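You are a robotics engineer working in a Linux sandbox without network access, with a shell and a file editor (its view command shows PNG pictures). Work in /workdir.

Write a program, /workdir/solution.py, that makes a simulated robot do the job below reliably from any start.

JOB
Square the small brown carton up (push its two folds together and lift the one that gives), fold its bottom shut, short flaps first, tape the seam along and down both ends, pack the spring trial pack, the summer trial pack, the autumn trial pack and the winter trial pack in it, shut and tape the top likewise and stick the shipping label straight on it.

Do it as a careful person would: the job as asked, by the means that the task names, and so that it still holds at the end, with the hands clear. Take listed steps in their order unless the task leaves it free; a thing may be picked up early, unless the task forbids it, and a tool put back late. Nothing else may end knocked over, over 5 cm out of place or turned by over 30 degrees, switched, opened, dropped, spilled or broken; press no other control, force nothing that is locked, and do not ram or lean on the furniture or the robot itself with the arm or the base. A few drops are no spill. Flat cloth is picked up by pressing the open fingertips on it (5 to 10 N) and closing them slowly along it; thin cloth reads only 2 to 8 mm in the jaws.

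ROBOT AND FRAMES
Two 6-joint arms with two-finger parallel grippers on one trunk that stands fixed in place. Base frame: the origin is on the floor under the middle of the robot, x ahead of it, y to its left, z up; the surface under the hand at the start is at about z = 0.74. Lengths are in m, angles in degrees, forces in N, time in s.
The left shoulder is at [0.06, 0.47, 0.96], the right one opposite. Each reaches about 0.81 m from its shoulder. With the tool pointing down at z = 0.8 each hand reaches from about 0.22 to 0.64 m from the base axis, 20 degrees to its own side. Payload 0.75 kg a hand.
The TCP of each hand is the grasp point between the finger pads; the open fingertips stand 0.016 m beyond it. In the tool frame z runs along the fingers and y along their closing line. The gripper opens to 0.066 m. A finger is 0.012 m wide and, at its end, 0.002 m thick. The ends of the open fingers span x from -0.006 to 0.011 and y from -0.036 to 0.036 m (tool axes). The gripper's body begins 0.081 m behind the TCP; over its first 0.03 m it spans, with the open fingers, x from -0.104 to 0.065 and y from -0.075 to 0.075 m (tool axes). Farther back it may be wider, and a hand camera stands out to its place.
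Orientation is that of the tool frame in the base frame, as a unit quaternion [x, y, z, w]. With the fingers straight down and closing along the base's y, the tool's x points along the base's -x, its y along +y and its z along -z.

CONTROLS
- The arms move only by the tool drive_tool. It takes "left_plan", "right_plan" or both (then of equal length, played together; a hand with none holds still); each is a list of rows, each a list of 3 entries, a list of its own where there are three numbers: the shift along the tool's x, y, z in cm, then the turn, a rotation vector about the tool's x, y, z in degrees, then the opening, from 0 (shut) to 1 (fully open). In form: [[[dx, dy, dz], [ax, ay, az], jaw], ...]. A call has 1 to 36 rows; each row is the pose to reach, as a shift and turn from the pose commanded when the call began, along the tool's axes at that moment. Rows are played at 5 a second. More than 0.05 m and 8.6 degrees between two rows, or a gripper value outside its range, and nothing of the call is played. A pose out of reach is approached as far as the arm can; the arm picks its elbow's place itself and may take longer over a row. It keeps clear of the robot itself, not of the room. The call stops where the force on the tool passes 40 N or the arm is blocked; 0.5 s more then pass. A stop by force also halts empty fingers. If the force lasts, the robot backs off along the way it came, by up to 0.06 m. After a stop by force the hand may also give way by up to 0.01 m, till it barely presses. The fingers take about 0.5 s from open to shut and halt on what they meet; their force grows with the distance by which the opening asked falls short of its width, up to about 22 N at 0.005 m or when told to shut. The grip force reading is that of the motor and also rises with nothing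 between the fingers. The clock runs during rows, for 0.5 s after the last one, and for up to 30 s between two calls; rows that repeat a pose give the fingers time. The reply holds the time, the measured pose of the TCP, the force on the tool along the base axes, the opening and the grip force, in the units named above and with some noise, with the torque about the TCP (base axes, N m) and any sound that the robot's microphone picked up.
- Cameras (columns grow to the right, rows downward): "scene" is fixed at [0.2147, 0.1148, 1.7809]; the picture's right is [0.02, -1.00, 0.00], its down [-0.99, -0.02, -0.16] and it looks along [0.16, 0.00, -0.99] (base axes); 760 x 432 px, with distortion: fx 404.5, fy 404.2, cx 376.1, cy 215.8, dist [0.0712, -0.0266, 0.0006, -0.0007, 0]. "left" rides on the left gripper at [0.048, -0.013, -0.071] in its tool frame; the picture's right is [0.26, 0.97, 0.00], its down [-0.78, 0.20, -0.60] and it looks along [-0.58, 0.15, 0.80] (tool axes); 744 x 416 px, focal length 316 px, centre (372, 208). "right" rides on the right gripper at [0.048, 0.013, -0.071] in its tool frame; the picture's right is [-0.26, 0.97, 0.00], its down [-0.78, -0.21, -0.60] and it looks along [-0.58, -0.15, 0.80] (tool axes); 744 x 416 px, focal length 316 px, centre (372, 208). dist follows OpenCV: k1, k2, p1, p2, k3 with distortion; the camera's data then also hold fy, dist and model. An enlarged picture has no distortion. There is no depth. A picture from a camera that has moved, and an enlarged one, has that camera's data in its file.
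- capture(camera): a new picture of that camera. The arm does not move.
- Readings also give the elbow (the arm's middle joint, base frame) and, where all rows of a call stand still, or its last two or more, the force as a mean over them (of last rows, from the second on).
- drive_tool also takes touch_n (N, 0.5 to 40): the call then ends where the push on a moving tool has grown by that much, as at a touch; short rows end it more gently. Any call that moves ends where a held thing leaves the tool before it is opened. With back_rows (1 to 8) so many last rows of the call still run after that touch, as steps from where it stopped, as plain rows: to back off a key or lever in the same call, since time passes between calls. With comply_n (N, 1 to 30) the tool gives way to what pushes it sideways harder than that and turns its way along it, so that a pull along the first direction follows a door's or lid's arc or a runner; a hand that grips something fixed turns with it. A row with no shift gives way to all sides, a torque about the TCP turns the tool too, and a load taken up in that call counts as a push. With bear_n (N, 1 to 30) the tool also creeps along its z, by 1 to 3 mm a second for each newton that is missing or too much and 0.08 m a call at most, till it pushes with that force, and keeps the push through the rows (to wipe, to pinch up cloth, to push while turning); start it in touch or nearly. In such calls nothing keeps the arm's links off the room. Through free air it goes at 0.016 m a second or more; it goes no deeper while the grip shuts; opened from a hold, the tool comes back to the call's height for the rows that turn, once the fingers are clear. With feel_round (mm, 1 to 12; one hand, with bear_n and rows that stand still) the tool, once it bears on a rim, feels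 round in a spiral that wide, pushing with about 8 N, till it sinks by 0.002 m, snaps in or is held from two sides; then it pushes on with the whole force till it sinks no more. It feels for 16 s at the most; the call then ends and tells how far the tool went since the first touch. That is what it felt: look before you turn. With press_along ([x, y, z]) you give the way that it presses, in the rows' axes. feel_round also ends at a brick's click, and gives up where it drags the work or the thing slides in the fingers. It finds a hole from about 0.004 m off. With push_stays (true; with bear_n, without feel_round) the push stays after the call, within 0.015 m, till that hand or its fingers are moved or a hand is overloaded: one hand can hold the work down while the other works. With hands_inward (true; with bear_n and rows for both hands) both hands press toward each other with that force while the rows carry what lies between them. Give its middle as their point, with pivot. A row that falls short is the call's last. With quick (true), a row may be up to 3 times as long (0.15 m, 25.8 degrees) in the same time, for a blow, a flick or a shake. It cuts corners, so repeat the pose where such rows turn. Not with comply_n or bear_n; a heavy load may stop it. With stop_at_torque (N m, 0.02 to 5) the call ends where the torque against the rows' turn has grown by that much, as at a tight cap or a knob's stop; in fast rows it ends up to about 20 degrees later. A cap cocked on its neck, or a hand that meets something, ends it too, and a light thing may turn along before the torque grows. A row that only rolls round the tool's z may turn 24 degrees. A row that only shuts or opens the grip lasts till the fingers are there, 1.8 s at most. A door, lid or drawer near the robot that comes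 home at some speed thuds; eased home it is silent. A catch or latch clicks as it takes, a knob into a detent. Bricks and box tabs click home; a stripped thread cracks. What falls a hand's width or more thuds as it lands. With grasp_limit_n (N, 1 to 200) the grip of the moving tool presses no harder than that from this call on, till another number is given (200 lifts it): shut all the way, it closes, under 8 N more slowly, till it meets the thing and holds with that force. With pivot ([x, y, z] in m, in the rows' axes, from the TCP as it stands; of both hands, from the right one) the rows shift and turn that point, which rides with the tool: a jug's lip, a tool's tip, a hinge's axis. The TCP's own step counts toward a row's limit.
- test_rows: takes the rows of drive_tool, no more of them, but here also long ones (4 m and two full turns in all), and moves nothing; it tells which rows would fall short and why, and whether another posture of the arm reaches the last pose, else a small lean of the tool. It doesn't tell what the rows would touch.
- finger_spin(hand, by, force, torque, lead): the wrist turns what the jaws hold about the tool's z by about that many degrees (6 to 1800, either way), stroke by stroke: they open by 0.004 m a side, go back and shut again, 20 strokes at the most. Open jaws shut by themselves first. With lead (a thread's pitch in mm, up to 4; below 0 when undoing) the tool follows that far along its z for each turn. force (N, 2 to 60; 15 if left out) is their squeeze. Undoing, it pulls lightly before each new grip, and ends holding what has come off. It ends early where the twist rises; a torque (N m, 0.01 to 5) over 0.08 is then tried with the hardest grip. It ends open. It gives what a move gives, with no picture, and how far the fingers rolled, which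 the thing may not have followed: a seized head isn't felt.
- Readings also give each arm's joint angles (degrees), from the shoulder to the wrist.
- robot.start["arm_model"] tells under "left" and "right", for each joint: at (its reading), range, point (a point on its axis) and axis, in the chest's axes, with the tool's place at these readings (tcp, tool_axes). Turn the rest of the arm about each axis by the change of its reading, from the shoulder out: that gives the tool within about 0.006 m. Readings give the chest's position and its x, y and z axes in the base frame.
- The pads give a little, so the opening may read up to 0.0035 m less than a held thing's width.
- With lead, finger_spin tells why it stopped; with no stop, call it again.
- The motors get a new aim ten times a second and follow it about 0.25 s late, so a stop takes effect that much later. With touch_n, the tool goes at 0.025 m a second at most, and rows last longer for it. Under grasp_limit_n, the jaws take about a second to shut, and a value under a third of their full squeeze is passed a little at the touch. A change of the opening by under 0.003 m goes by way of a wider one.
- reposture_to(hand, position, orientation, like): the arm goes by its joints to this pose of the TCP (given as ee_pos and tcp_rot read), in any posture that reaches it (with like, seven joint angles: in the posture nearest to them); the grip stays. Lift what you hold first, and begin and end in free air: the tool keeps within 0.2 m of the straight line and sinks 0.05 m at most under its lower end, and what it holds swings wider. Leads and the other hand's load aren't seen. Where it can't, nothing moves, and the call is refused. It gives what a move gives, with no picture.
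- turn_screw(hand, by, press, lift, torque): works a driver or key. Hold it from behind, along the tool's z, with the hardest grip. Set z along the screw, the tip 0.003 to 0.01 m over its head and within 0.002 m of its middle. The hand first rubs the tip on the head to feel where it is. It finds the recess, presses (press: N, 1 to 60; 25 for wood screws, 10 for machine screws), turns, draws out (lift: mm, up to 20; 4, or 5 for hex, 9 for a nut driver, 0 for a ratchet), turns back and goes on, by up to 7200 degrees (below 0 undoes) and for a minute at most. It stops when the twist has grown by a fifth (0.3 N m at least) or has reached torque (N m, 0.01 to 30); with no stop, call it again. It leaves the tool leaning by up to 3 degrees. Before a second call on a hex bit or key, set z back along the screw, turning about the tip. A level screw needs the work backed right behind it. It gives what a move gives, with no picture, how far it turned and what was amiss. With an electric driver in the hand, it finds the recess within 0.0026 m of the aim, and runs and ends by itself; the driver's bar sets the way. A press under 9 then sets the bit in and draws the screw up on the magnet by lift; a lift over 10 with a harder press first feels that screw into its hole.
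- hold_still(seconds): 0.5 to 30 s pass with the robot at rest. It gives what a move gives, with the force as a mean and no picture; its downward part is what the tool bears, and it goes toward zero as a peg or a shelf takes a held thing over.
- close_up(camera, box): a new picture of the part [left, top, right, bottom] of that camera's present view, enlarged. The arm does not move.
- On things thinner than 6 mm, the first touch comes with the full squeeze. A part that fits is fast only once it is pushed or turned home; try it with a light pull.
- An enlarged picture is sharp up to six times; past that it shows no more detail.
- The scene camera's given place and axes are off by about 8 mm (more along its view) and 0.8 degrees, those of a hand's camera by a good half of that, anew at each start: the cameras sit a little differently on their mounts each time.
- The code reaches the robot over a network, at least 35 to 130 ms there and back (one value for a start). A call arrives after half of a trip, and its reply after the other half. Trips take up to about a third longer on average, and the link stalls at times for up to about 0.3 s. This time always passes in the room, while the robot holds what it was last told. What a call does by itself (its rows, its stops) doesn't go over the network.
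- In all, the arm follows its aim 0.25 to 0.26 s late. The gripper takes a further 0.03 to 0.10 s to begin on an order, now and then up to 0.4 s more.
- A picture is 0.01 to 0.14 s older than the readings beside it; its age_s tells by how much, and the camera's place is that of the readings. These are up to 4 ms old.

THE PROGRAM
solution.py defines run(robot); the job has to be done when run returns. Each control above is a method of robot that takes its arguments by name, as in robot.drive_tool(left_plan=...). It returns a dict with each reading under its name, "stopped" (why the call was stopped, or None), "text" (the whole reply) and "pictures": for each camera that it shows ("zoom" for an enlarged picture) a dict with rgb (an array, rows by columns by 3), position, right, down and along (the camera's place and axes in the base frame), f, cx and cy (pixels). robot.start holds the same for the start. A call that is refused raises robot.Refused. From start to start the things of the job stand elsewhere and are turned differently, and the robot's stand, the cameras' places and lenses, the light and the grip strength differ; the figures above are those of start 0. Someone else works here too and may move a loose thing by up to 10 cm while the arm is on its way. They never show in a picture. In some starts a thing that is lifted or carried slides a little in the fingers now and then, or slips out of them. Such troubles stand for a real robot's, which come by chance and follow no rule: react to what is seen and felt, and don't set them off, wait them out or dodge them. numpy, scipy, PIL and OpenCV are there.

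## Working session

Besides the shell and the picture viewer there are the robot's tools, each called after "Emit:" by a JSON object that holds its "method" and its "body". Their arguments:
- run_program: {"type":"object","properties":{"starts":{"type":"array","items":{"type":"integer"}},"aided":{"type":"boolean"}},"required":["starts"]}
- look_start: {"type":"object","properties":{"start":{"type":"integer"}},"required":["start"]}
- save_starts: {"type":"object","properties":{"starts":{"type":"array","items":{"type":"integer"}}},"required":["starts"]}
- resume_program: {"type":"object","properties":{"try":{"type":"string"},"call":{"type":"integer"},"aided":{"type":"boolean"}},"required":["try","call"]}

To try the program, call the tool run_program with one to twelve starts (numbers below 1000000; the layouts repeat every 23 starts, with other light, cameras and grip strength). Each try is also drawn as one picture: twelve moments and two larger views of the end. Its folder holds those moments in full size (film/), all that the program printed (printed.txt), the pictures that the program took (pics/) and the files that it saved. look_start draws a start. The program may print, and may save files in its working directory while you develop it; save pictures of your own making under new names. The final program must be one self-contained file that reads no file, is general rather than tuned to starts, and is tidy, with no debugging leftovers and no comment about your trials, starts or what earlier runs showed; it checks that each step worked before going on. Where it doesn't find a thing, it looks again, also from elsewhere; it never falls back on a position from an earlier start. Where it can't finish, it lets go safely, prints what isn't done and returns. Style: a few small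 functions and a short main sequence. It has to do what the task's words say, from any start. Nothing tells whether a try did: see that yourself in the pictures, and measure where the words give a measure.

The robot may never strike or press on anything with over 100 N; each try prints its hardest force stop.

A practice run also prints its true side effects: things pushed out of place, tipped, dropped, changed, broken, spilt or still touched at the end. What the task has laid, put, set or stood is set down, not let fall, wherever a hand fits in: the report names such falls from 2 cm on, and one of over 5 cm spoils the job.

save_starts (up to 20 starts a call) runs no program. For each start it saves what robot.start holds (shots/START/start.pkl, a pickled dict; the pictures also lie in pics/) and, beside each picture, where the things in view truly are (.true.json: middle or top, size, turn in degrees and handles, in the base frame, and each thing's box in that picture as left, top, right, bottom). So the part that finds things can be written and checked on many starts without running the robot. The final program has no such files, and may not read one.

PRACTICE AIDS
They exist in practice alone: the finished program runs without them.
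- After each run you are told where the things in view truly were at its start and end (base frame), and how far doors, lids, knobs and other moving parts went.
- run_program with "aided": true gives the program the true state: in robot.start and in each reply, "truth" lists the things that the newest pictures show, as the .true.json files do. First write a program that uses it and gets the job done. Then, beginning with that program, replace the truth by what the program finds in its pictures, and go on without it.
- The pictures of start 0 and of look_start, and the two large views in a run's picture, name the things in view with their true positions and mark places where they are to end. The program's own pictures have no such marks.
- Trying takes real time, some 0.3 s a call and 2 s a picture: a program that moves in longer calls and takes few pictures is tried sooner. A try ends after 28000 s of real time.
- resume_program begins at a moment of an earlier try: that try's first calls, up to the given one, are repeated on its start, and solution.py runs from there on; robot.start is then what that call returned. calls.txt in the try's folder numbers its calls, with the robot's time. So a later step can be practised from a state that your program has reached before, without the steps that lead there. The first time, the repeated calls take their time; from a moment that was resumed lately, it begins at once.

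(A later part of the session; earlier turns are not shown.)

```bash
cd /workdir && sed -n 261,501p src/eye.py; cat src/aided.py
```

```text
                    and (np.abs(p / self.whole.size - 0.5) < 0.42).all() and np.linalg.norm(np.cross(unit(T[:3, 3] - origin), T[:3, 2])) > 0.65
                    and clearance(origin, T[None, :3, 3], np.vstack([bulk(side, q), bulk(other, self.rig.angles(other))])) > 0):
                poses.append((T, q))
        chosen = poses[:1]
        while len(chosen) < min(9, len(poses)):
            chosen.append(max(poses, key=lambda a: min(np.linalg.norm((a[1] - q) * [2, 2, 2, 1, 1, 0.3]) for _, q in chosen)))
        return [T for T, _ in sorted(chosen, key=lambda a: a[1][5])]

    def show(self, side):
        """Show the fingertips to the scene camera; returns the readings and the picture for each pose."""
        rig, shown = self.rig, []
        for T in self.showings(side):
            rig.fly(**{side: T}, jaw=0.0)
            shown.append((side, rig.reading(side), rig.angles(side), self.view(rig.reading(side)[:3, 3], 0.08)))
        park(rig, side)
        return shown

    def calibrate(self, shown):
        """Learn the errors of the scene camera's pose and of the joint readings from where the fingertips are seen."""
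        def errors(x):
            x, origin = x * np.r_[[0.008] * 3, [0.6] * 3, [0.9, 0.3, 0.4, 2.0, 1.3, 0] * 2], shift(self.whole.camera[:3, 3])
            return origin @ twist(x) @ inv(origin), dict(zip(SIDES, x[6:].reshape(2, 6)))

        def expected(x):
            error, bias = errors(x)
            return [(view, inv(error) @ biased(s, T, bias[s], q)) for s, T, q, view in shown]

        def misses(x):
            return np.array([(view.project(apply(T, TIP * Z)) - p) / view.scale(T[:3, 3]) for (view, T), p in zip(expected(x), tips)])

        x = np.zeros(18)
        for reach in (0.05, 0.008):
            tips, sure = map(np.array, zip(*[view.wedge(apply(T, FINGERS), apply(T, TIP * Z), reach) for view, T in expected(x)]))
            weight = np.clip(sure / 0.3 - 1, 0, 1)[:, None] / 0.0006
            for loss in ("soft_l1", "cauchy"):
                x = least_squares(lambda x: np.r_[(weight * misses(x)).ravel(), x], x, loss=loss, f_scale=2.0, xtol=1e-3).x
        good = [s for (s, *_), miss, score in zip(shown, misses(x), sure) if np.linalg.norm(miss) < 0.002 and score > 0.38]; log("  cal", ''.join(s[0] for s in good), (1000 * np.linalg.norm(misses(x), axis=1)).round(1), 'sure %.2f' % np.median(sure))
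        if min(good.count(s) for s in SIDES) < 5:
            raise Failed("the fingertips are not seen well enough")
        self.error, self.rig.bias = errors(x)

    def find_edge(self):
        """Learn where the table's near edge is."""
        self.whole, xs = self.view(), np.arange(0.16, 0.4, 0.002)
        table = self.whole.sample(self.whole.votes(table=1, grey=-1), grid(xs, np.arange(-0.3, 0.45, 0.004), TABLE))
        self.edge = xs[np.argmin(np.cumsum((table > 0.3).mean(axis=1) - 0.15))]

    def trim_wrist(self, side):
        """Learn the error of the last joint's reading from how the lying carton is turned in the hand's picture."""
        for _ in range(3):
            self.tube()
            view = self.from_above(side, *self.lying[:2])
            self.tints[side], votes = view.tint, view.votes(**BROWN)
            x = view.fit(votes, lambda *p: tube_shape(*p, self.lying[3]), self.lying[:3], [0.015, 0.015, 6], 12)[0]; log("  trim", side, x - self.lying[:3], view.match(votes, tube_shape(*x, self.lying[3])))
            if view.match(votes, tube_shape(*x, self.lying[3])) > 0.8 and close(place(*x), place(*self.lying[:3]), 0.045, 15):
                self.rig.bias[side][5] += mirror(side) * (x[2] - self.lying[2])
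                return

    # packs

    def pack_votes(self, view, name):
        return view.votes(**{**dict.fromkeys(PACKS, -0.1), name: 1, "white": 0.1, "tape": 0.5 if name == "autumn" else 0, "grey": -0.4})

    def fit_pack(self, view, name, P, lies, spread):
        """The best of the ways in which a pack may lie near P (turn and size): how well it matches, its frame and its size."""
        votes, fits = self.pack_votes(view, name), []
        for by, size in lies:
            x, score = view.fit(votes, lambda *x: [block(place(*x), size)], numbers(P @ turn(Z, by)), [spread, spread, 1500 * spread], 12)
            fits.append((score, view.match(votes, [block(place(*x), size)]), place(*x), size))
        return max(fits, key=lambda fit: fit[0])[1:]

    def spot_pack(self, view, name):
        x = view.scan(self.pack_votes(view, name), PACK[:2], TABLE + 0.025, (0.2, 0.72), (-0.25, 0.5), range(0, 180, 15))
        return self.fit_pack(view, name, place(*x), [(0, PACK), (90, PACK)], 0.008)

    def pack(self, name):
        """Where a pack is, and its size as it lies."""
        def find(view, closer):
            match, P, _ = self.spot_pack(view, name)
            if match > 0.35:
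                view = closer(block(P, PACK))
                fit = self.fit_pack(view, name, P, [(0, PACK)], 0.005)
                for orders in ([[0, 1, 2]], [[0, 1, 2], [2, 1, 0], [2, 0, 1]]):          # flat, then also on a side or on end
                    if fit[0] < 0.9:
                        fit = self.fit_pack(view, name, fit[1], [(by, PACK[order]) for by in (0, 90) for order in orders], 0.008)
                self.match = fit[0]
                return fit[1:] if fit[0] > 0.65 else None

        return self.search("the %s pack" % name, find, "left", (0.4, 0.35), (0.45, 0.1), (0.6, 0.3))

    def pack_stays(self, name, P, size):
        """Whether the left hand's camera sees the pack where it was found."""
        match, Q, _ = self.fit_pack(self.hand_view("left"), name, P, [(0, size)], 0.008); log("  stays", round(match, 2), np.array(numbers(inv(P) @ Q)))
        return match > 0.6 and close(P, Q, 0.018, 12)

    def obstacles(self, name):
        """Frames and sizes of the label feeder and of the packs on the table, but for this one."""
        view = self.view()
        found = [self.spot_pack(view, other) for other in PACKS if other != name and other not in self.packed]
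        L = place(*self.spot_label(view))
        return [(P, size) for match, P, size in found if match > 0.35] + [(L, [*LABEL, FEEDER[2]]), (L @ shift(0.026, 0, 0), FEEDER)]

    def in_carton(self, name):
        """Whether the colour of a pack shows in the open carton."""
        B = self.standing

        def area(view):
            inside = view.sample(view.votes(**{name: 1}), apply(B, grid(np.arange(-0.1, 0.1, 0.002), np.arange(-0.07, 0.07, 0.002), -0.04))); log("  inside", name, (inside > 0.5).sum() * 0.002**2)
            return (inside > 0.5).sum() * 0.002**2

        return area(self.view(block(B, [LENGTH, WIDTH, 0]))) > 0.0015 or area(self.from_above("left", *(B[:2, 3] + [0.1, -0.12]))) > 0.001

    # carton

    def find_tube(self):
        """Search the table for the lying carton, which may have been moved, turned or opened since it was last seen."""
        view = self.view()
        votes, last = view.votes(**BROWN), self.lying
        yaws = np.arange(-180, 0, 8) if last is None else last[2] + np.arange(-80, 81, 8)
        starts = [[*view.scan(votes, (0.37, 0.25), TABLE + 0.02, (0.25, 0.6), (-0.35, 0.2), yaws), 2]]
        starts += [] if last is None else [[*last[:3], angle] for angle in (25, 75)]
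        x = max((view.fit(votes, tube_shape, x, [0.025, 0.025, 8, 3 + x[3] / 6], 12) for x in starts), key=lambda fit: fit[1])[0]
        if last is None:                        # the print tells the long wall from the short one
            ink = [view.sample(view.light, apply(lying(*x), grid(np.arange(u, u + 0.1, 0.002), np.arange(-0.03, 0.03, 0.002), 0.01))).std() for u in (0.1, -0.05)]
            x[2] += 180 * (ink[1] > ink[0])
        return x

    def tube(self, changed=False):
        """The lying carton: the frame of its lower long wall and the angle of its short walls."""
        for afresh in (changed or self.lying is None, True, True):
            x = self.find_tube() if afresh else self.lying
            view = self.view(tube_shape(*x))
            votes = view.votes(**BROWN)
            x, _ = view.fit(votes, tube_shape, x, [0.012, 0.012, 4, 8]); self.match = view.match(votes, tube_shape(*x))
            if view.match(votes, tube_shape(*x)) > 0.85:
                self.lying = x
                return lying(*x), abs(x[3])
        raise Failed("the lying carton is not seen clearly")

    def box(self, state, near=None):
        """The frame of the standing carton, and the angles of its two long flaps, near and far."""
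        def shape(*x):
            return box_shape(B[2, 3], *x)

        B = self.standing if near is None else near
        flaps, spread = {OPEN: ([0, 0, -10, 0], [8, 8, 15, 8]), FOLDED: ([38, 86, 38, 86], [10, 1, 10, 1]), SHUT: ([88, 90, 88, 90], [2, 1, 2, 1])}[state]
        for reach in (0.02, 0.06):
            view = self.view(shape(*numbers(B), 0, *flaps), 3 * reach)
            votes = view.votes(**BROWN, white=0 if state == SHUT else -0.7)
            x = view.fit(votes, lambda *p: shape(*p, 0, *flaps), numbers(B), [reach, reach, 6 + 200 * reach], 10)[0]
            x, _ = view.fit(votes, shape, [*x, 0, *flaps], [0.005, 0.005, 3, 8 if state == OPEN else 2, *spread], 18); self.match = view.match(votes, shape(*x)); self.x = x
            if view.match(votes, shape(*x)) > (0.8 if reach < 0.05 else 0.6):
                self.standing = place(*x[:3], B[2, 3])
                return self.standing, [self.flap_angle(view, B[2, 3], x[:4], k, x[4 + k]) for k in (0, 2)]
        raise Failed("the carton does not stand as it should")

    def flap_angle(self, view, z, x, k, outline):
        """A flap's angle, told by the dark line of its free edge or else by the carton's outline."""
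        size = 2 * int(0.0035 * view.scale(np.array([*x[:2], z]))) + 1
        lines = cv2.morphologyEx(np.log(view.light + 6), cv2.MORPH_BLACKHAT, np.ones((size, size), np.uint8))
        angles = outline + np.arange(-24, 25, 1.5)
        edges = np.array([np.linspace(*box_shape(z, *x, a, a, a, a)[4 + k, 2:], 42)[1:-1] for a in angles])
        seen = 1.0 - view.sample(view.hidden, edges)
        dark = (view.sample(cv2.GaussianBlur(np.minimum(lines, 0.6), (0, 0), size / 6), edges) * seen).sum(axis=1) / (seen.sum(axis=1) + 5)
        dark *= 1 - np.abs(angles - outline) / 150
        return angles[dark.argmax()] - 2 if dark.max() > 0.1 else outline

    def tape_on_top(self, B):
        """For points along the seam, whether tape is seen there."""
        view = self.view(block(B, [LENGTH, WIDTH, 0]))
        strip = view.sample(view.votes(**TAPE), apply(B, grid(np.arange(-0.1, 0.101, 0.005), np.arange(-0.012, 0.013, 0.003), BOARD)))
        return (strip > 0).mean(axis=1) > 0.5

    def tape_on_wall(self, side, B):
        view = self.hand_view(side)
        strip = view.sample(view.votes(**TAPE), apply(B, grid(np.arange(0.02, -0.075, -0.003), np.arange(-0.012, 0.013, 0.003), 0)[..., [2, 1, 0]] + [mirror(side) * 0.1135, 0, 0]))
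        log("  wall", side, ''.join('#' if t else '.' for t in (strip > 0).mean(axis=1) > 0.5))

    # tape gun and label

    def fit_gun(self, view, G, turns=(0,)):
        votes = view.votes(red=1)
        fits = [view.fit(votes, lambda *x: gun_shape(place(*x, G[2, 3])), numbers(G @ turn(Z, by)), [0.01, 0.01, 10], 12) for by in turns]
        G = place(*max(fits, key=lambda fit: fit[1])[0], G[2, 3])
        return view.match(votes, gun_shape(G)), G

    def gun(self):
        """The frame of the lying tape gun, in the middle of its roll; x points to its nose."""
        def find(view, closer):
            x, y, _ = view.scan(view.votes(red=1), (0.06, 0.06), TABLE + 0.055, (0.3, 0.75), (-0.65, -0.2), [0])
            _, G = self.fit_gun(view, place(x, y, 10, TABLE + 0.029), (-30, 0, 30))
            if view.holds(gun_shape(G)):
                match, G = self.fit_gun(closer(gun_shape(G), 0.02), G); self.match = match
                return G if match > 0.7 else None

        return self.search("the tape gun", find, "right", (0.5, -0.47), (0.5, -0.25), (0.65, -0.5))

    def gun_stays(self, G):
        """Whether the right hand's camera sees the tape gun where it was found."""
        match, H = self.fit_gun(self.hand_view("right"), G); log("  stays", round(match, 2), np.array(numbers(inv(G) @ H)))
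        return match > 0.6 and close(G, H, 0.03, 10)

    def held_gun(self, G):
        """The frame of the gun, which is held near G but may have turned and slid in the fingers."""
        def frame(swing, pitch, aside):
            return G @ shift(0, 0, aside) @ turn(Y, swing, HANDLE) @ turn(Z, pitch, HANDLE)

        view = self.view(tape_shape(G))
        votes = view.votes(**TAPE)
        H = frame(*view.fit(votes, lambda *x: tape_shape(frame(*x)), [4, 0, 0], [7, 1.5, 0.006])[0]); self.match = view.match(votes, tape_shape(H))
        if view.match(votes, tape_shape(H)) < 0.65:
            raise Failed("the tape gun does not sit well in the hand")
        return H

    def over_seam(self):
        self.hand_view("left")
        self.view(block(self.standing, [0.3, 0.2, 0.15]))

    def spot_label(self, view):
        return view.scan(view.votes(white=1, grey=-0.2), LABEL, TABLE + FEEDER[2], (0.45, 0.75), (0.05, 0.45), range(-45, 46, 9))

    def fit_label(self, view, L, spread):
        def shape(*x):
            return [block(place(*x, L[2, 3]), [*LABEL, 0])]

        votes = view.votes(white=1, grey=-0.4)
        x, _ = view.fit(votes, shape, numbers(L), [spread, spread, 5], 12); self.match = view.match(votes, shape(*x))
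        log("  label match %.2f" % self.match)
        return place(*x, L[2, 3]) if view.match(votes, shape(*x)) > 0.65 else None

    def label_on(self, L):
        """The label's frame, if it lies near L."""
        return self.fit_label(self.view(block(L, [LENGTH, WIDTH, 0])), L, 0.01)

    def label(self):
        """The label's frame on its feeder; x points away from its free end."""
        def find(view, closer):
            L = place(*self.spot_label(view), TABLE + FEEDER[2])
            return self.fit_label(closer(block(L, [*LABEL, 0])), L, 0.006)

        return self.search("the label", find, "left", (0.6, 0.25), (0.55, 0.4))
def diff(A,B,period=360): return '(%.0f %.0f %.1f)'%(*(1000*(A-B)[:2,3]),wrap(heading(A[:3,0])-heading(B[:3,0]),period))
def safe(f):
    def h(*a,**k):
        try: f(*a,**k)
        except (KeyError,IndexError) as e: log('   (no truth)',repr(e))
    return h
def at3(T): return '%.3f %.3f %.0f'%tuple(numbers(T))
class Seen(Eye):
    """the real eye, with its answers logged beside the truth"""
    def watch(s,f,report,*a,**k):
        t=time.process_time()
        try: r=f(s,*a,**k)
        except Failed:
            log('  NOT SEEN',f.__name__,'#%d'%s.rig.robot.n,'match %.2f'%getattr(s,'match',0)); raise
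        safe(lambda: log('  %s #%d'%(f.__name__,s.rig.robot.n),report(s.rig,r),'m%.2f'%getattr(s,'match',0),'%.1fs'%(time.process_time()-t)))(); return r
    def tube(s,**k): return s.watch(Eye.tube,lambda g,r:'%s a%.0f true a%.0f err %s'%(at3(r[0]),r[1],twall(g),diff(r[0],CF(g))),**k)
    def box(s,*a): return s.watch(Eye.box,lambda g,r:'%s %s f%s true %s w%.0f t%s err %s'%(a[0],at3(r[0]),np.round(r[1]).astype(int),tflaps(g),twall(g),g.robot.now.get('C',{}).get('tilt'),diff(r[0],BF(g))),*a)
    def pack(s,n): return s.watch(Eye.pack,lambda g,r:'%s %s %s err %s tilt %s'%(n,at3(r[0]),'' if (r[1]==PACK).all() else r[1],diff(r[0],TP(g,n+' trial pack'),180),g.robot.truth[n+' trial pack']['tilt']),n)
    def gun(s): return s.watch(Eye.gun,lambda g,r:'%s err %s'%(at3(r),diff(r,GF(g))))
    def held_gun(s,G): return s.watch(Eye.held_gun,lambda g,r:'moved %s %s err %s'%((1000*(apply(inv(G)@r,ROLLER)-ROLLER)).round(),rotvec(inv(G)@r).round(1),(1000*(apply(inv(s.standing)@r,ROLLER)-apply(inv(BF(g))@gun_true(g),ROLLER))).round()),G)
    def label(s): return s.watch(Eye.label,lambda g,r:'%s err %s'%(at3(r),diff(r,TP(g,'shipping label')@turn(Z,90),180)))
    def in_carton(s,n): return s.watch(Eye.in_carton,lambda g,r:'%s %s at %s tilt %s'%(n,r,apply(inv(BF(g)),g.robot.truth[n+' trial pack']['centre']).round(3),g.robot.truth[n+' trial pack']['tilt']),n)
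    def find_edge(s):
        Eye.find_edge(s); log('  edge %.3f'%s.edge,'cam',s.whole.camera[:3,3],'rest',s.rig.rest['right'][:2,3])
    def trim_wrist(s,side):
        Eye.trim_wrist(s,side); log('  bias',side,s.rig.bias[side].round(1))
    @safe
    def note(s,tag,gun=None):
        g=s.rig; t=g.robot.truth
        if not NOTES or not t: return
        F=[g.force(h).round(0).astype(int) for h in SIDES]
        if tag=='grasp': s.view(gun_shape(GF(g)),0.05); log('    grasp',apply(inv(GF(g)),g.pose('right')[:3,3])-HANDLE,g.width('right')); return
        if not isinstance(tag,str): s.view(tube_shape(*s.lying),0.06); log('   ',tag,'#%d'%g.robot.n,round(twall(g)),at3(CF(g)),*F); return
        s.view(block(s.standing,[0.24,0.2,0]),0.06); B=BF(g); x=''
        if gun: G=inv(B)@gun_true(g); x='roller %s phi %.0f read %s'%(apply(G,ROLLER).round(3),heading([-G[2,0],-G[0,0]]),gun.now().round(3))
        elif 'label' in g.task:
            l=t['shipping label']; x='label %s %s %s'%(apply(inv(B),l['centre']).round(3),round(wrap(l['yaw']+90-heading(B[:3,0]))),l['tilt'])
        log('   ',tag,'#%d'%g.robot.n,at3(B),tflaps(g),*F,x)
NOTES=1
def roller_note(s,p=None,error=None):
    g=s.rig; x=''; mm=lambda v:re.sub(' +',' ',str((1000*np.array(v)).round().astype(int)))
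    rip='rip' in re.findall(r'\w+',g.last['text'])
    if NOTES<2 and not rip: return
    if NOTES>2 and g.robot.truth:
        g.robot.eye.view(block(s.B,[0.24,0.2,0]),0.06); G=inv(BF(g))@gun_true(g); x='true %s phi %.0f'%(mm(apply(G,ROLLER)),heading([-G[2,0],-G[0,0]]))
    log('   #%d'%g.robot.n,*(('want',mm(p),'err',mm(error)) if p is not None else ()),'read',mm(s.now()),x,'F',(s.B[:3,:3].T@g.force('right')).round().astype(int),'RIP %d'%s.stuck if rip else '')
Roller.note=roller_note
def job(robot,run=None,ck=None,stop=None,tries=4,notes=1,skip=()):
    global NOTES; NOTES=notes
    g,eye=begin(robot,run,ck)
    for k,(what,step,*a) in list(enumerate(STEPS))[g.k:stop]:
        if k in skip: continue
        g.task=what; g.k=k; snap(g,'s%d'%k); log('==',k,what,'call',g.robot.n,'t',g.last['clock'])
        try: persist(g,eye,step,*a,tries=tries)
        except (Failed,robot.Refused) as e: log('GAVE UP',what,e); return g,eye
    g.k=k+1; snap(g,'s%d'%(k+1)); log('FINISHED call',g.robot.n,'t',g.last['clock']); return g,eye
def guarded(f):
    import traceback
    try: f()
    except Exception as e: log('CRASH',repr(e)[:300],' < '.join('%s:%d'%(t.name,t.lineno) for t in traceback.extract_tb(e.__traceback__)[::-1][:8]))
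```

```bash
cd /workdir && for d in runs/097_*; do echo "=== $d"; grep -E "astride|pull|held_gun|NOT SEEN|tape  |  tape|wall|GAVE|FINI|CRASH|: " $d/log.txt | cut -c1-170; done
```

```text
=== runs/097_start231
{'left': np.float64(-0.0009848146352492426), 'right': np.float64(0.002161090492344475)}
  #203 drive_tool: stopped in row 12 (right hand): the held thing left the tool; the commanded pose is now th | 
   astride -1 4
  held_gun #257 moved [1. 5. 6.] [0.  0.8 1.6] err [ 3. -2.  5.] m0.84 0.4s
  tape #########################################
  wall left #############################...
  wall right #########################.......
FINISHED call 397 t 604.7
=== runs/097_start233
{'left': np.float64(0.0011621863237334384), 'right': np.float64(0.0012458251589888558)}
   astride 3 8
  held_gun #267 moved [ 0.  1. 10.] [-0.  -0.2  0.2] err [ 1. -2.  7.] m0.84 0.4s
  #278 drive_tool:  | heard: snap
  #387 drive_tool:  | heard: snap
  #394 drive_tool: stopped in row 2 (right hand): the held thing left the tool; the commanded pose is now the | 
PRINT tape seam: the tape gun has slipped out of the fingers
   astride -15 8
  held_gun #428 moved [0. 0. 4.] [0.  1.4 0.2] err [ 0. -5.  7.] m0.85 0.5s
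  #552 drive_tool:  | heard: snap
  tape #########################################
  wall left ##########################......
  wall right ###########################.....
FINISHED call 570 t 742.9
=== runs/097_start234
PRINT set aside: the autumn pack is not between the fingers
{'left': np.float64(0.004985877310044962), 'right': np.float64(0.0026815121665977326)}
  #217 drive_tool: stopped in row 3 (right hand): the held thing left the tool; the commanded pose is now the | 
   astride 16 14
  held_gun #265 moved [ 0.  4. 12.] [-0.  -2.9  1.2] err [ 6.  2. -2.] m0.92 0.4s
  #386 drive_tool:  | heard: snap
  tape #########################################
  wall left ##########################......
  wall right ########################........
FINISHED call 404 t 590.6
=== runs/097_start236
   pull [-0.06  0.    0.  ]
{'left': np.float64(0.006242150386939538), 'right': np.float64(0.0015869967964112774)}
   astride 0 14
  held_gun #290 moved [ -1.   5. -22.] [0.1 7.9 1.7] err [ 3. -1.  1.] m0.87 0.4s
  #414 drive_tool:  | heard: snap
  tape #########################################
  wall left ###########################.....
  wall right ######################..........
FINISHED call 432 t 621.4
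=== runs/097_start238
{'left': np.float64(0.004280142013585175), 'right': np.float64(0.003307847064699332)}
   astride 9 11
  held_gun #248 moved [ 1. 10. 15.] [-0.1 -3.   3. ] err [ 8.  1. -7.] m0.86 0.4s
  #370 drive_tool:  | heard: snap
  tape #########################################
  wall left ##########################......
  wall right ########################........
FINISHED call 388 t 561.2
=== runs/097_start239
PRINT square up: the flat carton has not followed the hands
{'left': np.float64(0.001141297056671653), 'right': np.float64(0.00035021039394567133)}
   astride 5 7
  held_gun #311 moved [ -2.   4. -14.] [0.1 9.6 1.1] err [ 4.  7. -1.] m0.69 0.4s
PRINT tape seam: the tape does not stick
   astride 7 7
  held_gun #418 moved [ -4.   3. -20.] [ 0.1 12.2  0.8] err [4. 4. 2.] m0.70 0.4s
  #469 drive_tool:  | heard: snap
PRINT tape seam: the tape does not stick
GAVE UP taping the bottom the tape does not stick
=== runs/097_start242
   pull [-0.045  0.     0.   ]
{'left': np.float64(0.0008328787317906095), 'right': np.float64(0.002329958412201627)}
  #214 drive_tool: stopped in row 12 (right hand): the held thing left the tool; the commanded pose is now th | 
  #215 drive_tool: stopped in row 1 (right hand): the held thing left the tool; the commanded pose is now the | 
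   astride 2 6
  held_gun #270 moved [ -1.   6. -24.] [0.1 8.7 1.8] err [ 4. -1. -2.] m0.88 0.4s
  #394 drive_tool:  | heard: snap
  tape #########################################
  wall left #####################...........
  wall right ########################........
FINISHED call 410 t 606.2
=== runs/097_start244
{'left': np.float64(0.0010889976056629447), 'right': np.float64(-5.899151830768279e-05)}
  #202 drive_tool: stopped in row 12 (right hand): the held thing left the tool; the commanded pose is now th | 
   astride 5 8
  #261 drive_tool: stopped in row 6 (right hand): the held thing left the tool; the commanded pose is now the | 
PRINT tape seam: the tape gun has slipped out of the fingers
   astride 21 7
  held_gun #293 moved [1. 8. 4.] [-0.  -0.1  2.5] err [ 4.  2. -2.] m0.87 0.4s
  #415 drive_tool:  | heard: snap
  tape #########################################
  wall left #########################.......
  wall right #############################...
FINISHED call 433 t 654.2
=== runs/097_start246
{'left': np.float64(-0.0005635064819649038), 'right': np.float64(0.0004766741817362474)}
   astride -2 6
  held_gun #259 moved [-0.  4. -2.] [0.1 5.6 1.1] err [ 4.  8. -2.] m0.71 0.4s
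  #298 drive_tool:  | heard: snap, rip
  #339 drive_tool:  | heard: snap
  tape .....................####################
PRINT tape seam: the tape does not cover the seam
   astride -13 6
  held_gun #429 moved [ -4.   2. -30.] [ 0.1 13.1  0.6] err [ 0. -2.  5.] m0.72 0.4s
  #551 drive_tool:  | heard: snap
  tape #########################################
  wall left ###########################.....
  wall right ###########################.....
FINISHED call 569 t 764.5
=== runs/097_start252
   pull [-0.0225 -0.039   0.    ]
   pull [-0.06  0.    0.  ]
{'left': np.float64(-0.00015647201128088373), 'right': np.float64(0.0025359194914388317)}
  #252 drive_tool: stopped in row 12 (right hand): the held thing left the tool; the commanded pose is now th | 
   astride -2 6
  NOT SEEN held_gun #312 match 0.54
PRINT tape seam: the tape gun does not sit well in the hand
   astride 12 6
  NOT SEEN held_gun #366 match 0.51
PRINT tape seam: the tape gun does not sit well in the hand
GAVE UP taping the bottom the tape gun does not sit well in the hand
```

```bash
cd /workdir && python3 tmp/g3.py $(ls -d runs/097_* | sed 's/runs.//; s/start//') 2>&1 | cut -c1-220; cat tmp/g3.py; cat tmp/g2.py; cat tmp/lib.py
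```

```text
start231 held_gun #257 moved [1. 5. 6.] [0.  0.8 1.6] err [ 3. -2.  5.] m0.84 0.4s
  R   -72:7/4/13 -68:2/9/10 -57:8/5/8 -44:6/7/8* -37:5/8/7* -30:6/8/8 -22:3/9/7 -17:-1/13/6* -7:-1/13/7
  top 5/3/8 6/3/6 5/3/7* 7/3/4* 3/4/5 5/4/6* 4/4/6 4/4/3* 6/4/4* 5/4/6 3/4/4 3/4/8* 3/4/5 6/3/6* 2/4/4 1/4/1* 2/4/4* 4/4/4 4/4/5* 5/4/6 4/4/4*
  L   -25:8/-1/13* -24:9/-1/8 -24:8/-1/8 -24:9/-1/10 -28:8/-1/12 -33:7/-2/11 -41:7/-2/9* -49:7/-2/8 -59:7/-2/8
start233 held_gun #267 moved [ 0.  1. 10.] [-0.  -0.2  0.2] err [ 1. -2.  7.] m0.84 0.4s
  R   -79:11/-1/13 -74:5/6/9 -59:2/8/8 -47:-1/10/7* -38:1/10/8* -33:9/5/9 -26:8/5/8 -18:8/5/8* -11:3/7/7
  top 13/1/15 13/1/10* 12/1/8* 8/2/7* 9/2/6 9/2/3* 12/2/3 13/2/4* 15/2/4 15/2/6* 13/2/5 12/2/6* 13/2/5 13/2/6* 14/2/6 15/2/6* 13/2/6* 14/2/5 15/2/8* 15/2/7 15/2/4*
  L   -28:18/-4/14 -25:17/-5/14 -26:16/-5/14 -26:15/-7/14* -28:14/-7/10 -33:15/-6/12 -39:14/-7/9 -43:13/-7/7* -55:15/-6/5
start233 held_gun #428 moved [0. 0. 4.] [0.  1.4 0.2] err [ 0. -5.  7.] m0.85 0.5s
  R   -76:12/3/12 -70:4/8/10 -59:4/9/7 -49:0/11/8* -40:2/10/8 -33:5/9/7* -26:1/11/8 -18:1/11/8* -10:1/11/7
  top 7/2/10* 7/2/8 10/2/4* 7/3/4* 5/3/4 7/3/4* 7/3/4 7/3/6* 7/3/6 7/3/6* 5/3/4 5/3/3* 4/3/3 4/3/2* 5/3/3 6/3/6* 6/3/5* 6/3/5 6/3/7* 6/3/6 5/3/6*
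  L   -25:7/-3/12* -22:6/-4/8 -20:6/-3/8* -18:6/-3/12 -21:5/-3/12* -26:5/-3/10 -33:6/-3/9 -38:4/-4/6 -50:4/-4/7*
start234 held_gun #265 moved [ 0.  4. 12.] [-0.  -2.9  1.2] err [ 6.  2. -2.] m0.92 0.4s
  R   -78:11/1/13 -76:0/9/9 -61:0/10/8 -48:2/10/9* -39:5/9/8 -31:4/9/8 -23:4/9/8 -17:5/9/7* -12:2/13/8
  top 16/-2/12 15/-2/10* 16/-2/6 14/-1/6* 14/-1/6 13/-1/5* 15/-1/5 15/-1/6 14/-1/4* 14/-1/4* 10/-1/3* 10/-1/4 12/-1/4 11/-1/5* 11/-1/5* 11/-1/7 11/-1/5* 11/-1/5 12/-1/5* 13/-1/7 13/-1/6*
  L   -29:10/-3/13* -26:11/-2/11 -24:10/-3/13 -27:7/-2/13 -32:3/-3/13 -35:5/-3/9 -42:4/-3/6* -51:5/-3/8 -61:5/-3/7
start236 held_gun #290 moved [ -1.   5. -22.] [0.1 7.9 1.7] err [ 3. -1.  1.] m0.87 0.4s
  R   -66:11/-1/14 -62:11/-1/10 -49:5/5/8* -40:5/5/9 -34:5/5/10* -26:9/3/9 -20:10/3/9 -15:10/3/8* -5:10/3/9
  top 2/3/8 2/3/4 6/3/3* 5/3/6* 5/3/5 2/4/2* 7/3/0* 3/4/3 3/4/4 8/3/6* 6/3/6 6/3/6* 6/3/6 7/3/5* 7/3/7* 8/3/6 8/3/6* 3/4/4 3/4/6* 4/4/5 8/3/8*
  L   -24:9/-4/18* -23:11/-5/16 -22:10/-5/16 -22:8/-6/16 -27:5/-6/16 -32:6/-6/14 -35:5/-6/9 -44:5/-6/9* -49:8/-6/8
start238 held_gun #248 moved [ 1. 10. 15.] [-0.1 -3.   3. ] err [ 8.  1. -7.] m0.86 0.4s
  R   -65:4/3/14* -60:-5/8/10 -48:-3/8/9 -36:-2/8/9* -28:-1/8/8 -21:2/6/10 -12:-1/8/8* -6:-1/8/8 28:3/6/2*
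  top -4/5/7 -4/5/6* -1/4/7 1/4/8* 1/4/6 0/4/7* 0/4/7* 1/4/4 1/4/5* 0/4/5 -5/4/4* -6/4/3 -5/4/4* -4/4/4 -4/4/4* -7/5/6 -7/5/5* -3/4/6 -3/4/7* -3/4/7* -7/5/7
  L   -24:-3/-5/12* -23:-4/-5/11 -22:-5/-5/12 -26:-6/-5/13 -29:-8/-5/11 -38:-9/-5/11 -41:-10/-5/8* -45:-8/-5/6 -57:-7/-5/6
start239 held_gun #311 moved [ -2.   4. -14.] [0.1 9.6 1.1] err [ 4.  7. -1.] m0.69 0.4s
  R   -61:-9/17/14 -56:-5/15/7 -36:-16/21/5 -28:-10/18/7 -21:-12/18/5 -15:-17/21/6 -3:-18/21/4 30:-8/13/1 40:-11/15/2
  top -24/20/5 -23/20/4 -27/21/3 -35/24/5 -46/28/3 -50/30/4 -54/30/4 -55/31/6 -60/32/6 -63/33/1
start239 held_gun #418 moved [ -4.   3. -20.] [ 0.1 12.2  0.8] err [4. 4. 2.] m0.70 0.4s
  R   -64:-1/11/15 -62:-1/13/9 -44:-9/17/7* -33:-10/18/6* -26:-13/19/6 -16:-12/17/5 -10:-15/19/5 -1:-17/20/5 33:-10/14/1
  top -24/20/5 -29/21/4 -36/23/6 -40/25/5 -44/27/3 -47/28/3 -53/30/5 -56/30/5 -59/31/4 -62/32/5
start242 held_gun #270 moved [ -1.   6. -24.] [0.1 8.7 1.8] err [ 4. -1. -2.] m0.88 0.4s
  R   -63:1/8/14 -63:-12/17/8 -49:-11/17/7* -37:-11/17/7* -30:-11/17/7 -23:-11/17/7 -14:-14/18/8* -5:-18/21/6 12:-14/15/5*
  top -9/6/5 -5/5/6* -4/5/5 -3/5/5* -4/5/4* -4/5/5 -5/5/6* -5/5/5 -5/5/5* -10/6/5 -13/6/1* -12/6/4 -10/6/2* -9/6/4 -10/6/6* -13/7/6 -12/7/5* -13/7/4* -11/7/6 -12/7/8* -13/7/5
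  L   -30:-10/-11/14* -26:-11/-13/12 -25:-12/-14/14 -28:-16/-14/13 -30:-15/-14/12 -37:-16/-14/11 -44:-16/-14/9 -49:-15/-14/8 -57:-15/-15/5
start244 held_gun #293 moved [1. 8. 4.] [-0.  -0.1  2.5] err [ 4.  2. -2.] m0.87 0.4s
  R   -63:4/4/15 -64:4/9/9 -51:-3/14/8 -40:5/9/8* -32:0/12/8* -22:-3/14/8 -14:-7/16/7* -8:-4/15/8 2:-8/15/7
  top -6/6/6 -4/6/4* -4/6/6 -5/6/6* -5/6/6 -4/6/5* -4/6/6* -5/6/6 -4/6/5* -3/6/4 -8/6/7* -7/6/4 -8/6/4* -8/6/7 -8/6/6* -5/5/6 -11/6/5* -12/6/2 -12/6/2* -9/6/5* -12/7/-2
  L   -28:-6/-3/12* -24:-6/-4/8 -22:-6/-4/9 -22:-7/-4/11 -26:-8/-5/12 -29:-8/-5/9 -32:-8/-5/6 -43:-8/-5/6* -55:-7/-5/7
start246 held_gun #259 moved [-0.  4. -2.] [0.1 5.6 1.1] err [ 4.  8. -2.] m0.71 0.4s
  R   -64:-12/9/10 -58:-10/11/8 -47:-14/13/7* -35:-15/13/9 -29:-15/13/7 -18:-22/17/7 -8:-17/14/6 -4:-24/18/6 31:0/8/1
  top -9/11/5* -11/11/6 -10/11/6* -9/11/5* -9/11/6 -9/11/3* -8/11/6 -8/11/6* -8/11/4 -12/12/5* -15/12/1 -13/12/2 -15/13/3 -18/14/4 -23/16/3 -35/20/2 -46/23/2 -59/28/0 -63/30/0 -65/31/0 -67/32/0
  L   -6:-65/-37/11 1:-66/-37/5 17:-71/-37/1 20:-72/-37/2 19:-72/-37/4 15:-76/-37/8 12:-76/-39/6 13:-83/-40/5 9:-84/-40/5
start246 held_gun #429 moved [ -4.   2. -30.] [ 0.1 13.1  0.6] err [ 0. -2.  5.] m0.72 0.4s
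  R   -67:6/2/18 -61:5/5/7 -46:6/5/4* -41:11/4/4 -35:8/5/3* -28:3/8/5 -22:6/5/1 -17:8/3/2* -10:9/3/4
  top 3/5/9* 1/6/5 2/6/4* 1/6/5 2/6/5* 4/6/5* 3/6/6 4/6/5* 5/6/5 4/6/5* 2/6/4 3/6/6* -1/7/4 -1/7/3* 4/6/4 4/6/4* 3/6/5 1/6/4* 1/6/1* 0/7/3 1/7/4*
  L   -19:4/-8/14* -16:3/-8/6 -13:4/-8/6 -12:3/-8/7 -16:3/-8/14 -21:1/-8/11* -27:4/-8/11 -37:4/-8/9 -47:3/-8/9*
start252 NOT SEEN held_gun #312 match 0.54
start252 NOT SEEN held_gun #366 match 0.51
__name__='x'
exec(open('/workdir/tmp/g2.py').read())
for run in sys.argv[1:]:
  run=run.replace('_','_start'); rows=[]; last=None
  for l in open('runs/%s/log.txt'%run):
    if 'held_gun' in l: print(run[4:],l.strip()[:100])
    m=re.match(r'   #(\d+) (want \[ *(-?\d+) +(-?\d+) +(-?\d+)|read)',l)
    if not m: 
        continue
    n=int(m.group(1))
    try: d,e,_,T=pickle.load(open('runs/%s/ck/%d.pkl'%(run,n),'rb'))
    except: continue
    la=d['last']; t=T['red tape gun']; B=tB(load(glob.glob('runs/%s/data/%04d_*'%(run,n))[0])['now'])
    P=biased('right',rpose(la,'right'),d['bias']['right'],rq(la,'right')); G,a=gtrue(t,P); Gb=inv(B)@G; r=1000*apply(Gb,ROLLER); ax=np.degrees(Gb[[0,2],2])
    kind='free' if m.group(3) is None else 'top' if m.group(5)=='14' else 'R' if m.group(3)=='125' else 'L'
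    F=[int(x) for x in re.search(r'F \[([^\]]*)\]',l).group(1).split()]
    if kind!=last:
        if last not in (None,'free'): print('  %-3s'%last,' '.join(rows))
        rows=[]
    last=kind; s='*' if 'RIP' in l else ''
    if kind=='top': rows.append('%d/%d/%d%s'%(round(r[1]),round(ax[1]),F[2],s))
    elif kind!='free': rows.append('%d:%d/%d/%d%s'%(round(r[2]),round(r[1]),round(ax[0]),abs(F[0]),s))
exec(open('/workdir/tmp/lib.py').read())
def gtrue(t,P):
    c=np.array(t['centre']); d=unit(np.array(t['handles'][0])-c); R=tool([-0.036,-0.008,0],[-0.0943,-0.0167,0],y=Y)
    y0=(P@inv(holding(45)))[:3,1]; A=tool(c,d,y=y0); best=None
    for a in np.arange(-40,40,0.25):
        G=A@turn(Z,a)@inv(R); e=abs(np.degrees(np.arccos(G[2,2]))-t['tilt'])+0.001*abs(a)
        if best is None or e<best[0]: best=(e,G,a)
    return best[1],best[2]
if __name__=='__main__':
  run,a,b=sys.argv[1].replace('_','_start'),int(sys.argv[2]),int(sys.argv[3])
  L={int(l.split()[0][1:]):l for l in open('runs/%s/log.txt'%run) if re.match(r'   #\d+ (want|read)',l)}
  for n in range(a,b+1):
    if n not in L: continue
    d,e,_,T=pickle.load(open('runs/%s/ck/%d.pkl'%(run,n),'rb')); l=d['last']; t=T['red tape gun']
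    B=tB(load(glob.glob('runs/%s/data/%04d_*'%(run,n))[0])['now'])
    P=biased('right',rpose(l,'right'),d['bias']['right'],rq(l,'right')); G,a=gtrue(t,P); Gb=inv(B)@G
    rel=rotvec(inv(P)@G@holding(45))
    print(n,'roller',(1000*apply(Gb,ROLLER)).round().astype(int),'axis',np.degrees(Gb[[0,2],2]).round().astype(int),'tilt',t['tilt'],'rel(tool)',rel.round().astype(int),'w%.1f'%(1000*l['right_gripper_width']),'gf',l['right_finger_force'],L[n][L[n].index('F ['):].strip())
import sys,os,glob,pickle,json
os.chdir('/workdir')
exec(''.join(open('src/%s.py'%n).read() for n in ('core','things','rig','eye','job') if os.path.exists('src/%s.py'%n)))
np.set_printoptions(precision=4, suppress=True, linewidth=200)
def log(*a): print(*a)
def load(f):
    d=pickle.load(open(f,'rb')); d['pic']=dict(d['pic']); d['pic']['rgb']=cv2.imdecode(d['pic']['rgb'],1); d['f']=f; d['n']=int(os.path.basename(f)[:4])
    for k in('position','right','down','along'): d['pic'][k]=np.array(d['pic'][k],float)
    return d
def files(run,pat='*'): return sorted(glob.glob('runs/%s/data/*%s*.pkl'%(run,pat)))
def proj(pic,P,E=np.eye(4)):
    """E: correction applied to the points (true base -> the camera's nominal world)"""
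    d=apply(E,P)-pic['position']
    x=d@pic['right']/(d@pic['along']); y=d@pic['down']/(d@pic['along'])
    if 'dist' in pic:
        k1,k2,p1,p2,k3=pic['dist']; r2=x*x+y*y; s=1+k1*r2+k2*r2*r2+k3*r2**3
        x,y=x*s+2*p1*x*y+p2*(r2+2*x*x),y*s+p1*(r2+2*y*y)+2*p2*x*y
    return np.stack([pic['cx']+pic['f']*x,pic['cy']+pic.get('fy',pic['f'])*y],-1)
def rpose(last,s):
    T=shift(last[s+'_ee_pos']); T[:3,:3]=Rotation.from_quat(last[s+'_tcp_rot']).as_matrix(); return T
def rq(last,s): return np.delete(np.array(last[s+'_joint angles'],float),2)
CUBE=np.array([[a,b,c] for a in(-.5,.5) for b in(-.5,.5) for c in(-.5,.5)])
def corr(v,c): return shift(c)@twist(v)@shift(-c)
def truecam(run,verbose=False):
    fn='runs/%s/truecam.npy'%run
    if os.path.exists(fn) and not verbose: return np.load(fn)
    obs=[]; k=run.split('start')[1]
    pic=json.load(open('shots/%s/pics/000_scene.json'%k))
    for a in('position','right','down','along'): pic[a]=np.array(pic[a],float)
    for t in json.load(open('shots/%s/pics/000_scene.true.json'%k))['things']:
        if 'box' in t and len(t.get('size',''))==3 and t.get('tilt',0)<=2 and t['name'] not in('red tape gun','leaflet'):
            obs.append((pic,apply(place(*t['centre'][:2],t['yaw'],t['centre'][2]),CUBE*t['size']),np.array(t['box'],float),t['name']))
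    c=obs[0][0]['position']
    def res(v):
        E=corr(v,c); r=[]
        for pic,P,b,n in obs:
            uv=proj(pic,P,E); e=(np.r_[uv.min(0),uv.max(0)]-b)/pic['f']*1000*np.linalg.norm(P[0]-c)
            e[(b<=1)|(b>=np.array([757,429,757,429]))]=0; r.append(e)
        return np.r_[np.concatenate(r),v[:3]/0.008,v[3:]/0.6]
    s=least_squares(res,np.zeros(6),loss='cauchy',f_scale=1.5,x_scale=[.01,.01,.01,1,1,1])
    if verbose: print(run,len(obs),s.x,'med',np.median(np.abs(s.fun)).round(2),'shift at table',(1000*(apply(corr(s.x,c),[0.38,0,0.85])-[0.38,0,0.85])).round(1),'cam',c)
    if verbose>1: print(np.c_[s.fun[:-6].reshape(-1,4).round(1)],[o[3] for o in obs])
    np.save(fn,corr(s.x,c)); return corr(s.x,c)
def montage(ims,cols,w=400,fn='tmp/a.png'):
    ims=[cv2.resize(i,(w,int(w*ims[0].shape[0]/ims[0].shape[1])),interpolation=cv2.INTER_AREA) for i in ims]
    while len(ims)%cols: ims.append(ims[0]*0)
    cv2.imwrite(fn,np.vstack([np.hstack(ims[i:i+cols]) for i in range(0,len(ims),cols)])[...,::-1])
def shot(k):
    d=pickle.load(open('shots/%s/start.pkl'%k,'rb')); pic=dict(d['pictures']['scene'])
    for a in('position','right','down','along'): pic[a]=np.array(pic[a],float)
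    T={t['name'].replace('small brown carton','C').strip():t for t in json.load(open('shots/%s/pics/000_scene.true.json'%k))['things']}
    return d,pic,T
SHOTS=sorted(int(os.path.basename(p)) for p in glob.glob('shots/*'))
def calibrated(run):
    fn='runs/%s/cal.pkl'%run
    if os.path.exists(fn): return pickle.load(open(fn,'rb'))
    O=[]
    for f in files(run,'calleft')+files(run,'calright'):
        d=load(f); s=d['tag'][3:]; T=rpose(d['last'],s); v=View(d['pic'],tint=(0,1)); o=v.camera[:3,3]
        if np.linalg.norm(np.cross(unit(T[:3,3]-o),T[:3,2]))<0.5: continue
        p,sc=v.wedge(apply(T,finger_shape(0)),0.035); p=p+v.project(apply(T,TIP*Z))
        if sc>0.62: O.append((s,rq(d['last'],s),T,v,p))
    def res(x):
        E=inv(corr(x[:6],o)); r=[(v.project(apply(E@biased(s,T,x[6:12] if s=='left' else x[12:],q),TIP*Z))-p)/v.scale(T[:3,3])*2000 for s,q,T,v,p in O]
        return np.r_[np.ravel(r),x[:3]/0.007,x[3:6]/0.55,x[6:]/np.tile([.85,.3,.4,1.5,1.3,1.5],2)]
    s=least_squares(res,np.zeros(18),loss='soft_l1',x_scale=np.r_[[.01]*3,[1]*15]); print(run,len(O),'rms',np.sqrt(np.mean(s.fun[:-18]**2)).round(2),'max',np.abs(s.fun[:-18]).max().round(1),(s.x[:3]*1000).round(0),s.x[3:].round(1))
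    E=corr(s.x[:6],o); r=(E,{'left':s.x[6:12],'right':s.x[12:]},View(load(files(run,'cal0')[0])['pic'],E).table_colour()); pickle.dump(r,open(fn,'wb')); return r
def getview(run,d):
    E,b,tint=calibrated(run); v=View(d['pic'],E,tint)
    for s in SIDES: v.hide(bulk(s,rq(d['last'],s))); v.hide([[*apply(rpose(d['last'],s),[0,y*d['last'][s+'_gripper_width'],z]),r] for y in(-.5,.5) for z,r in((0,0.02),(-0.035,0.03))])
    return v,tint
def draw(v,parts,txt='',votes=None):
    im=v.rgb.copy() if votes is None else cv2.cvtColor(np.uint8(127+127*np.clip(votes,-1,1)),cv2.COLOR_GRAY2RGB)
    for p in v.project(parts): cv2.polylines(im,[cv2.convexHull(np.int32(p*16))],True,(255,0,255),1,cv2.LINE_AA,4)
    cv2.putText(im,txt,(4,24),0,.8,(255,255,0),2); return im
RUNS=[r[5:] for r in sorted(glob.glob('runs/086_*'))]
class Off(Eye):
    def __init__(s,views,tint): s.views=list(views); s.tint=tint; s.packed=set()
    def view(s,points=None,margin=0): return s.views[0] if points is None else s.views[-1]
    def hand_view(s,side): return s.views[-1]
def twall(t):
    for k in('C left wall','C right wall'):
        if k in t: return t[k]['now']
    if 'C back wall' in t: return 180-t['C back wall']['now']
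def tC(t):
    if 'C' in t: c=t['C']; return place(*c['centre'][:2],c['yaw'])
    c=t['C inside']; return place(*c['top'][:2],c['yaw'])@shift(0,0.045,0)
def tB(t):
    if 'C' in t:
        c=t['C']; up=c['centre'][2]>0.83; a=twall(t) or 90
        return place(c['centre'][0],c['centre'][1],c['yaw'],0.917 if up else 0.845)@shift(0.075*cosd(a),0.0768*sind(a) if up else -0.0768*sind(a),0)
    t=t['C inside']; return place(t['top'][0],t['top'][1],t['yaw'],0.917 if t['top'][2]>0.88 else 0.845)
def tflaps(d):
    up=tB(d['now'])[2,3]>0.88; w='bottom' if up else 'top'
    return [round(d['truth'].get('C %s %s flap'%(n,w),{}).get('now',0)) for n in ('front' if up else 'back','right','back' if up else 'front','left')]
def getview(d):
    """the View as the program had it"""
    e=d['eye']; cam=d['camera']
    if cam=='scene':
        v=View(d['pic'],e['error'],e['tints']['scene'])
        for s in SIDES:
            T=biased(s,rpose(d['last'],s),d['bias'][s],rq(d['last'],s))
            v.hide(bulk(s,rq(d['last'],s))); v.hide([[*apply(T,[0,y*d['last'][s+'_gripper_width'],z]),0.02-z/3] for y in(-.5,.5) for z in(0,-0.035)])
    else:
        R=rpose(d['last'],cam); v=View(d['pic'],biased(cam,R,d['bias'][cam],rq(d['last'],cam))@inv(R),e['tints'].get(cam)); v.hidden[:]=1
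    return v
```

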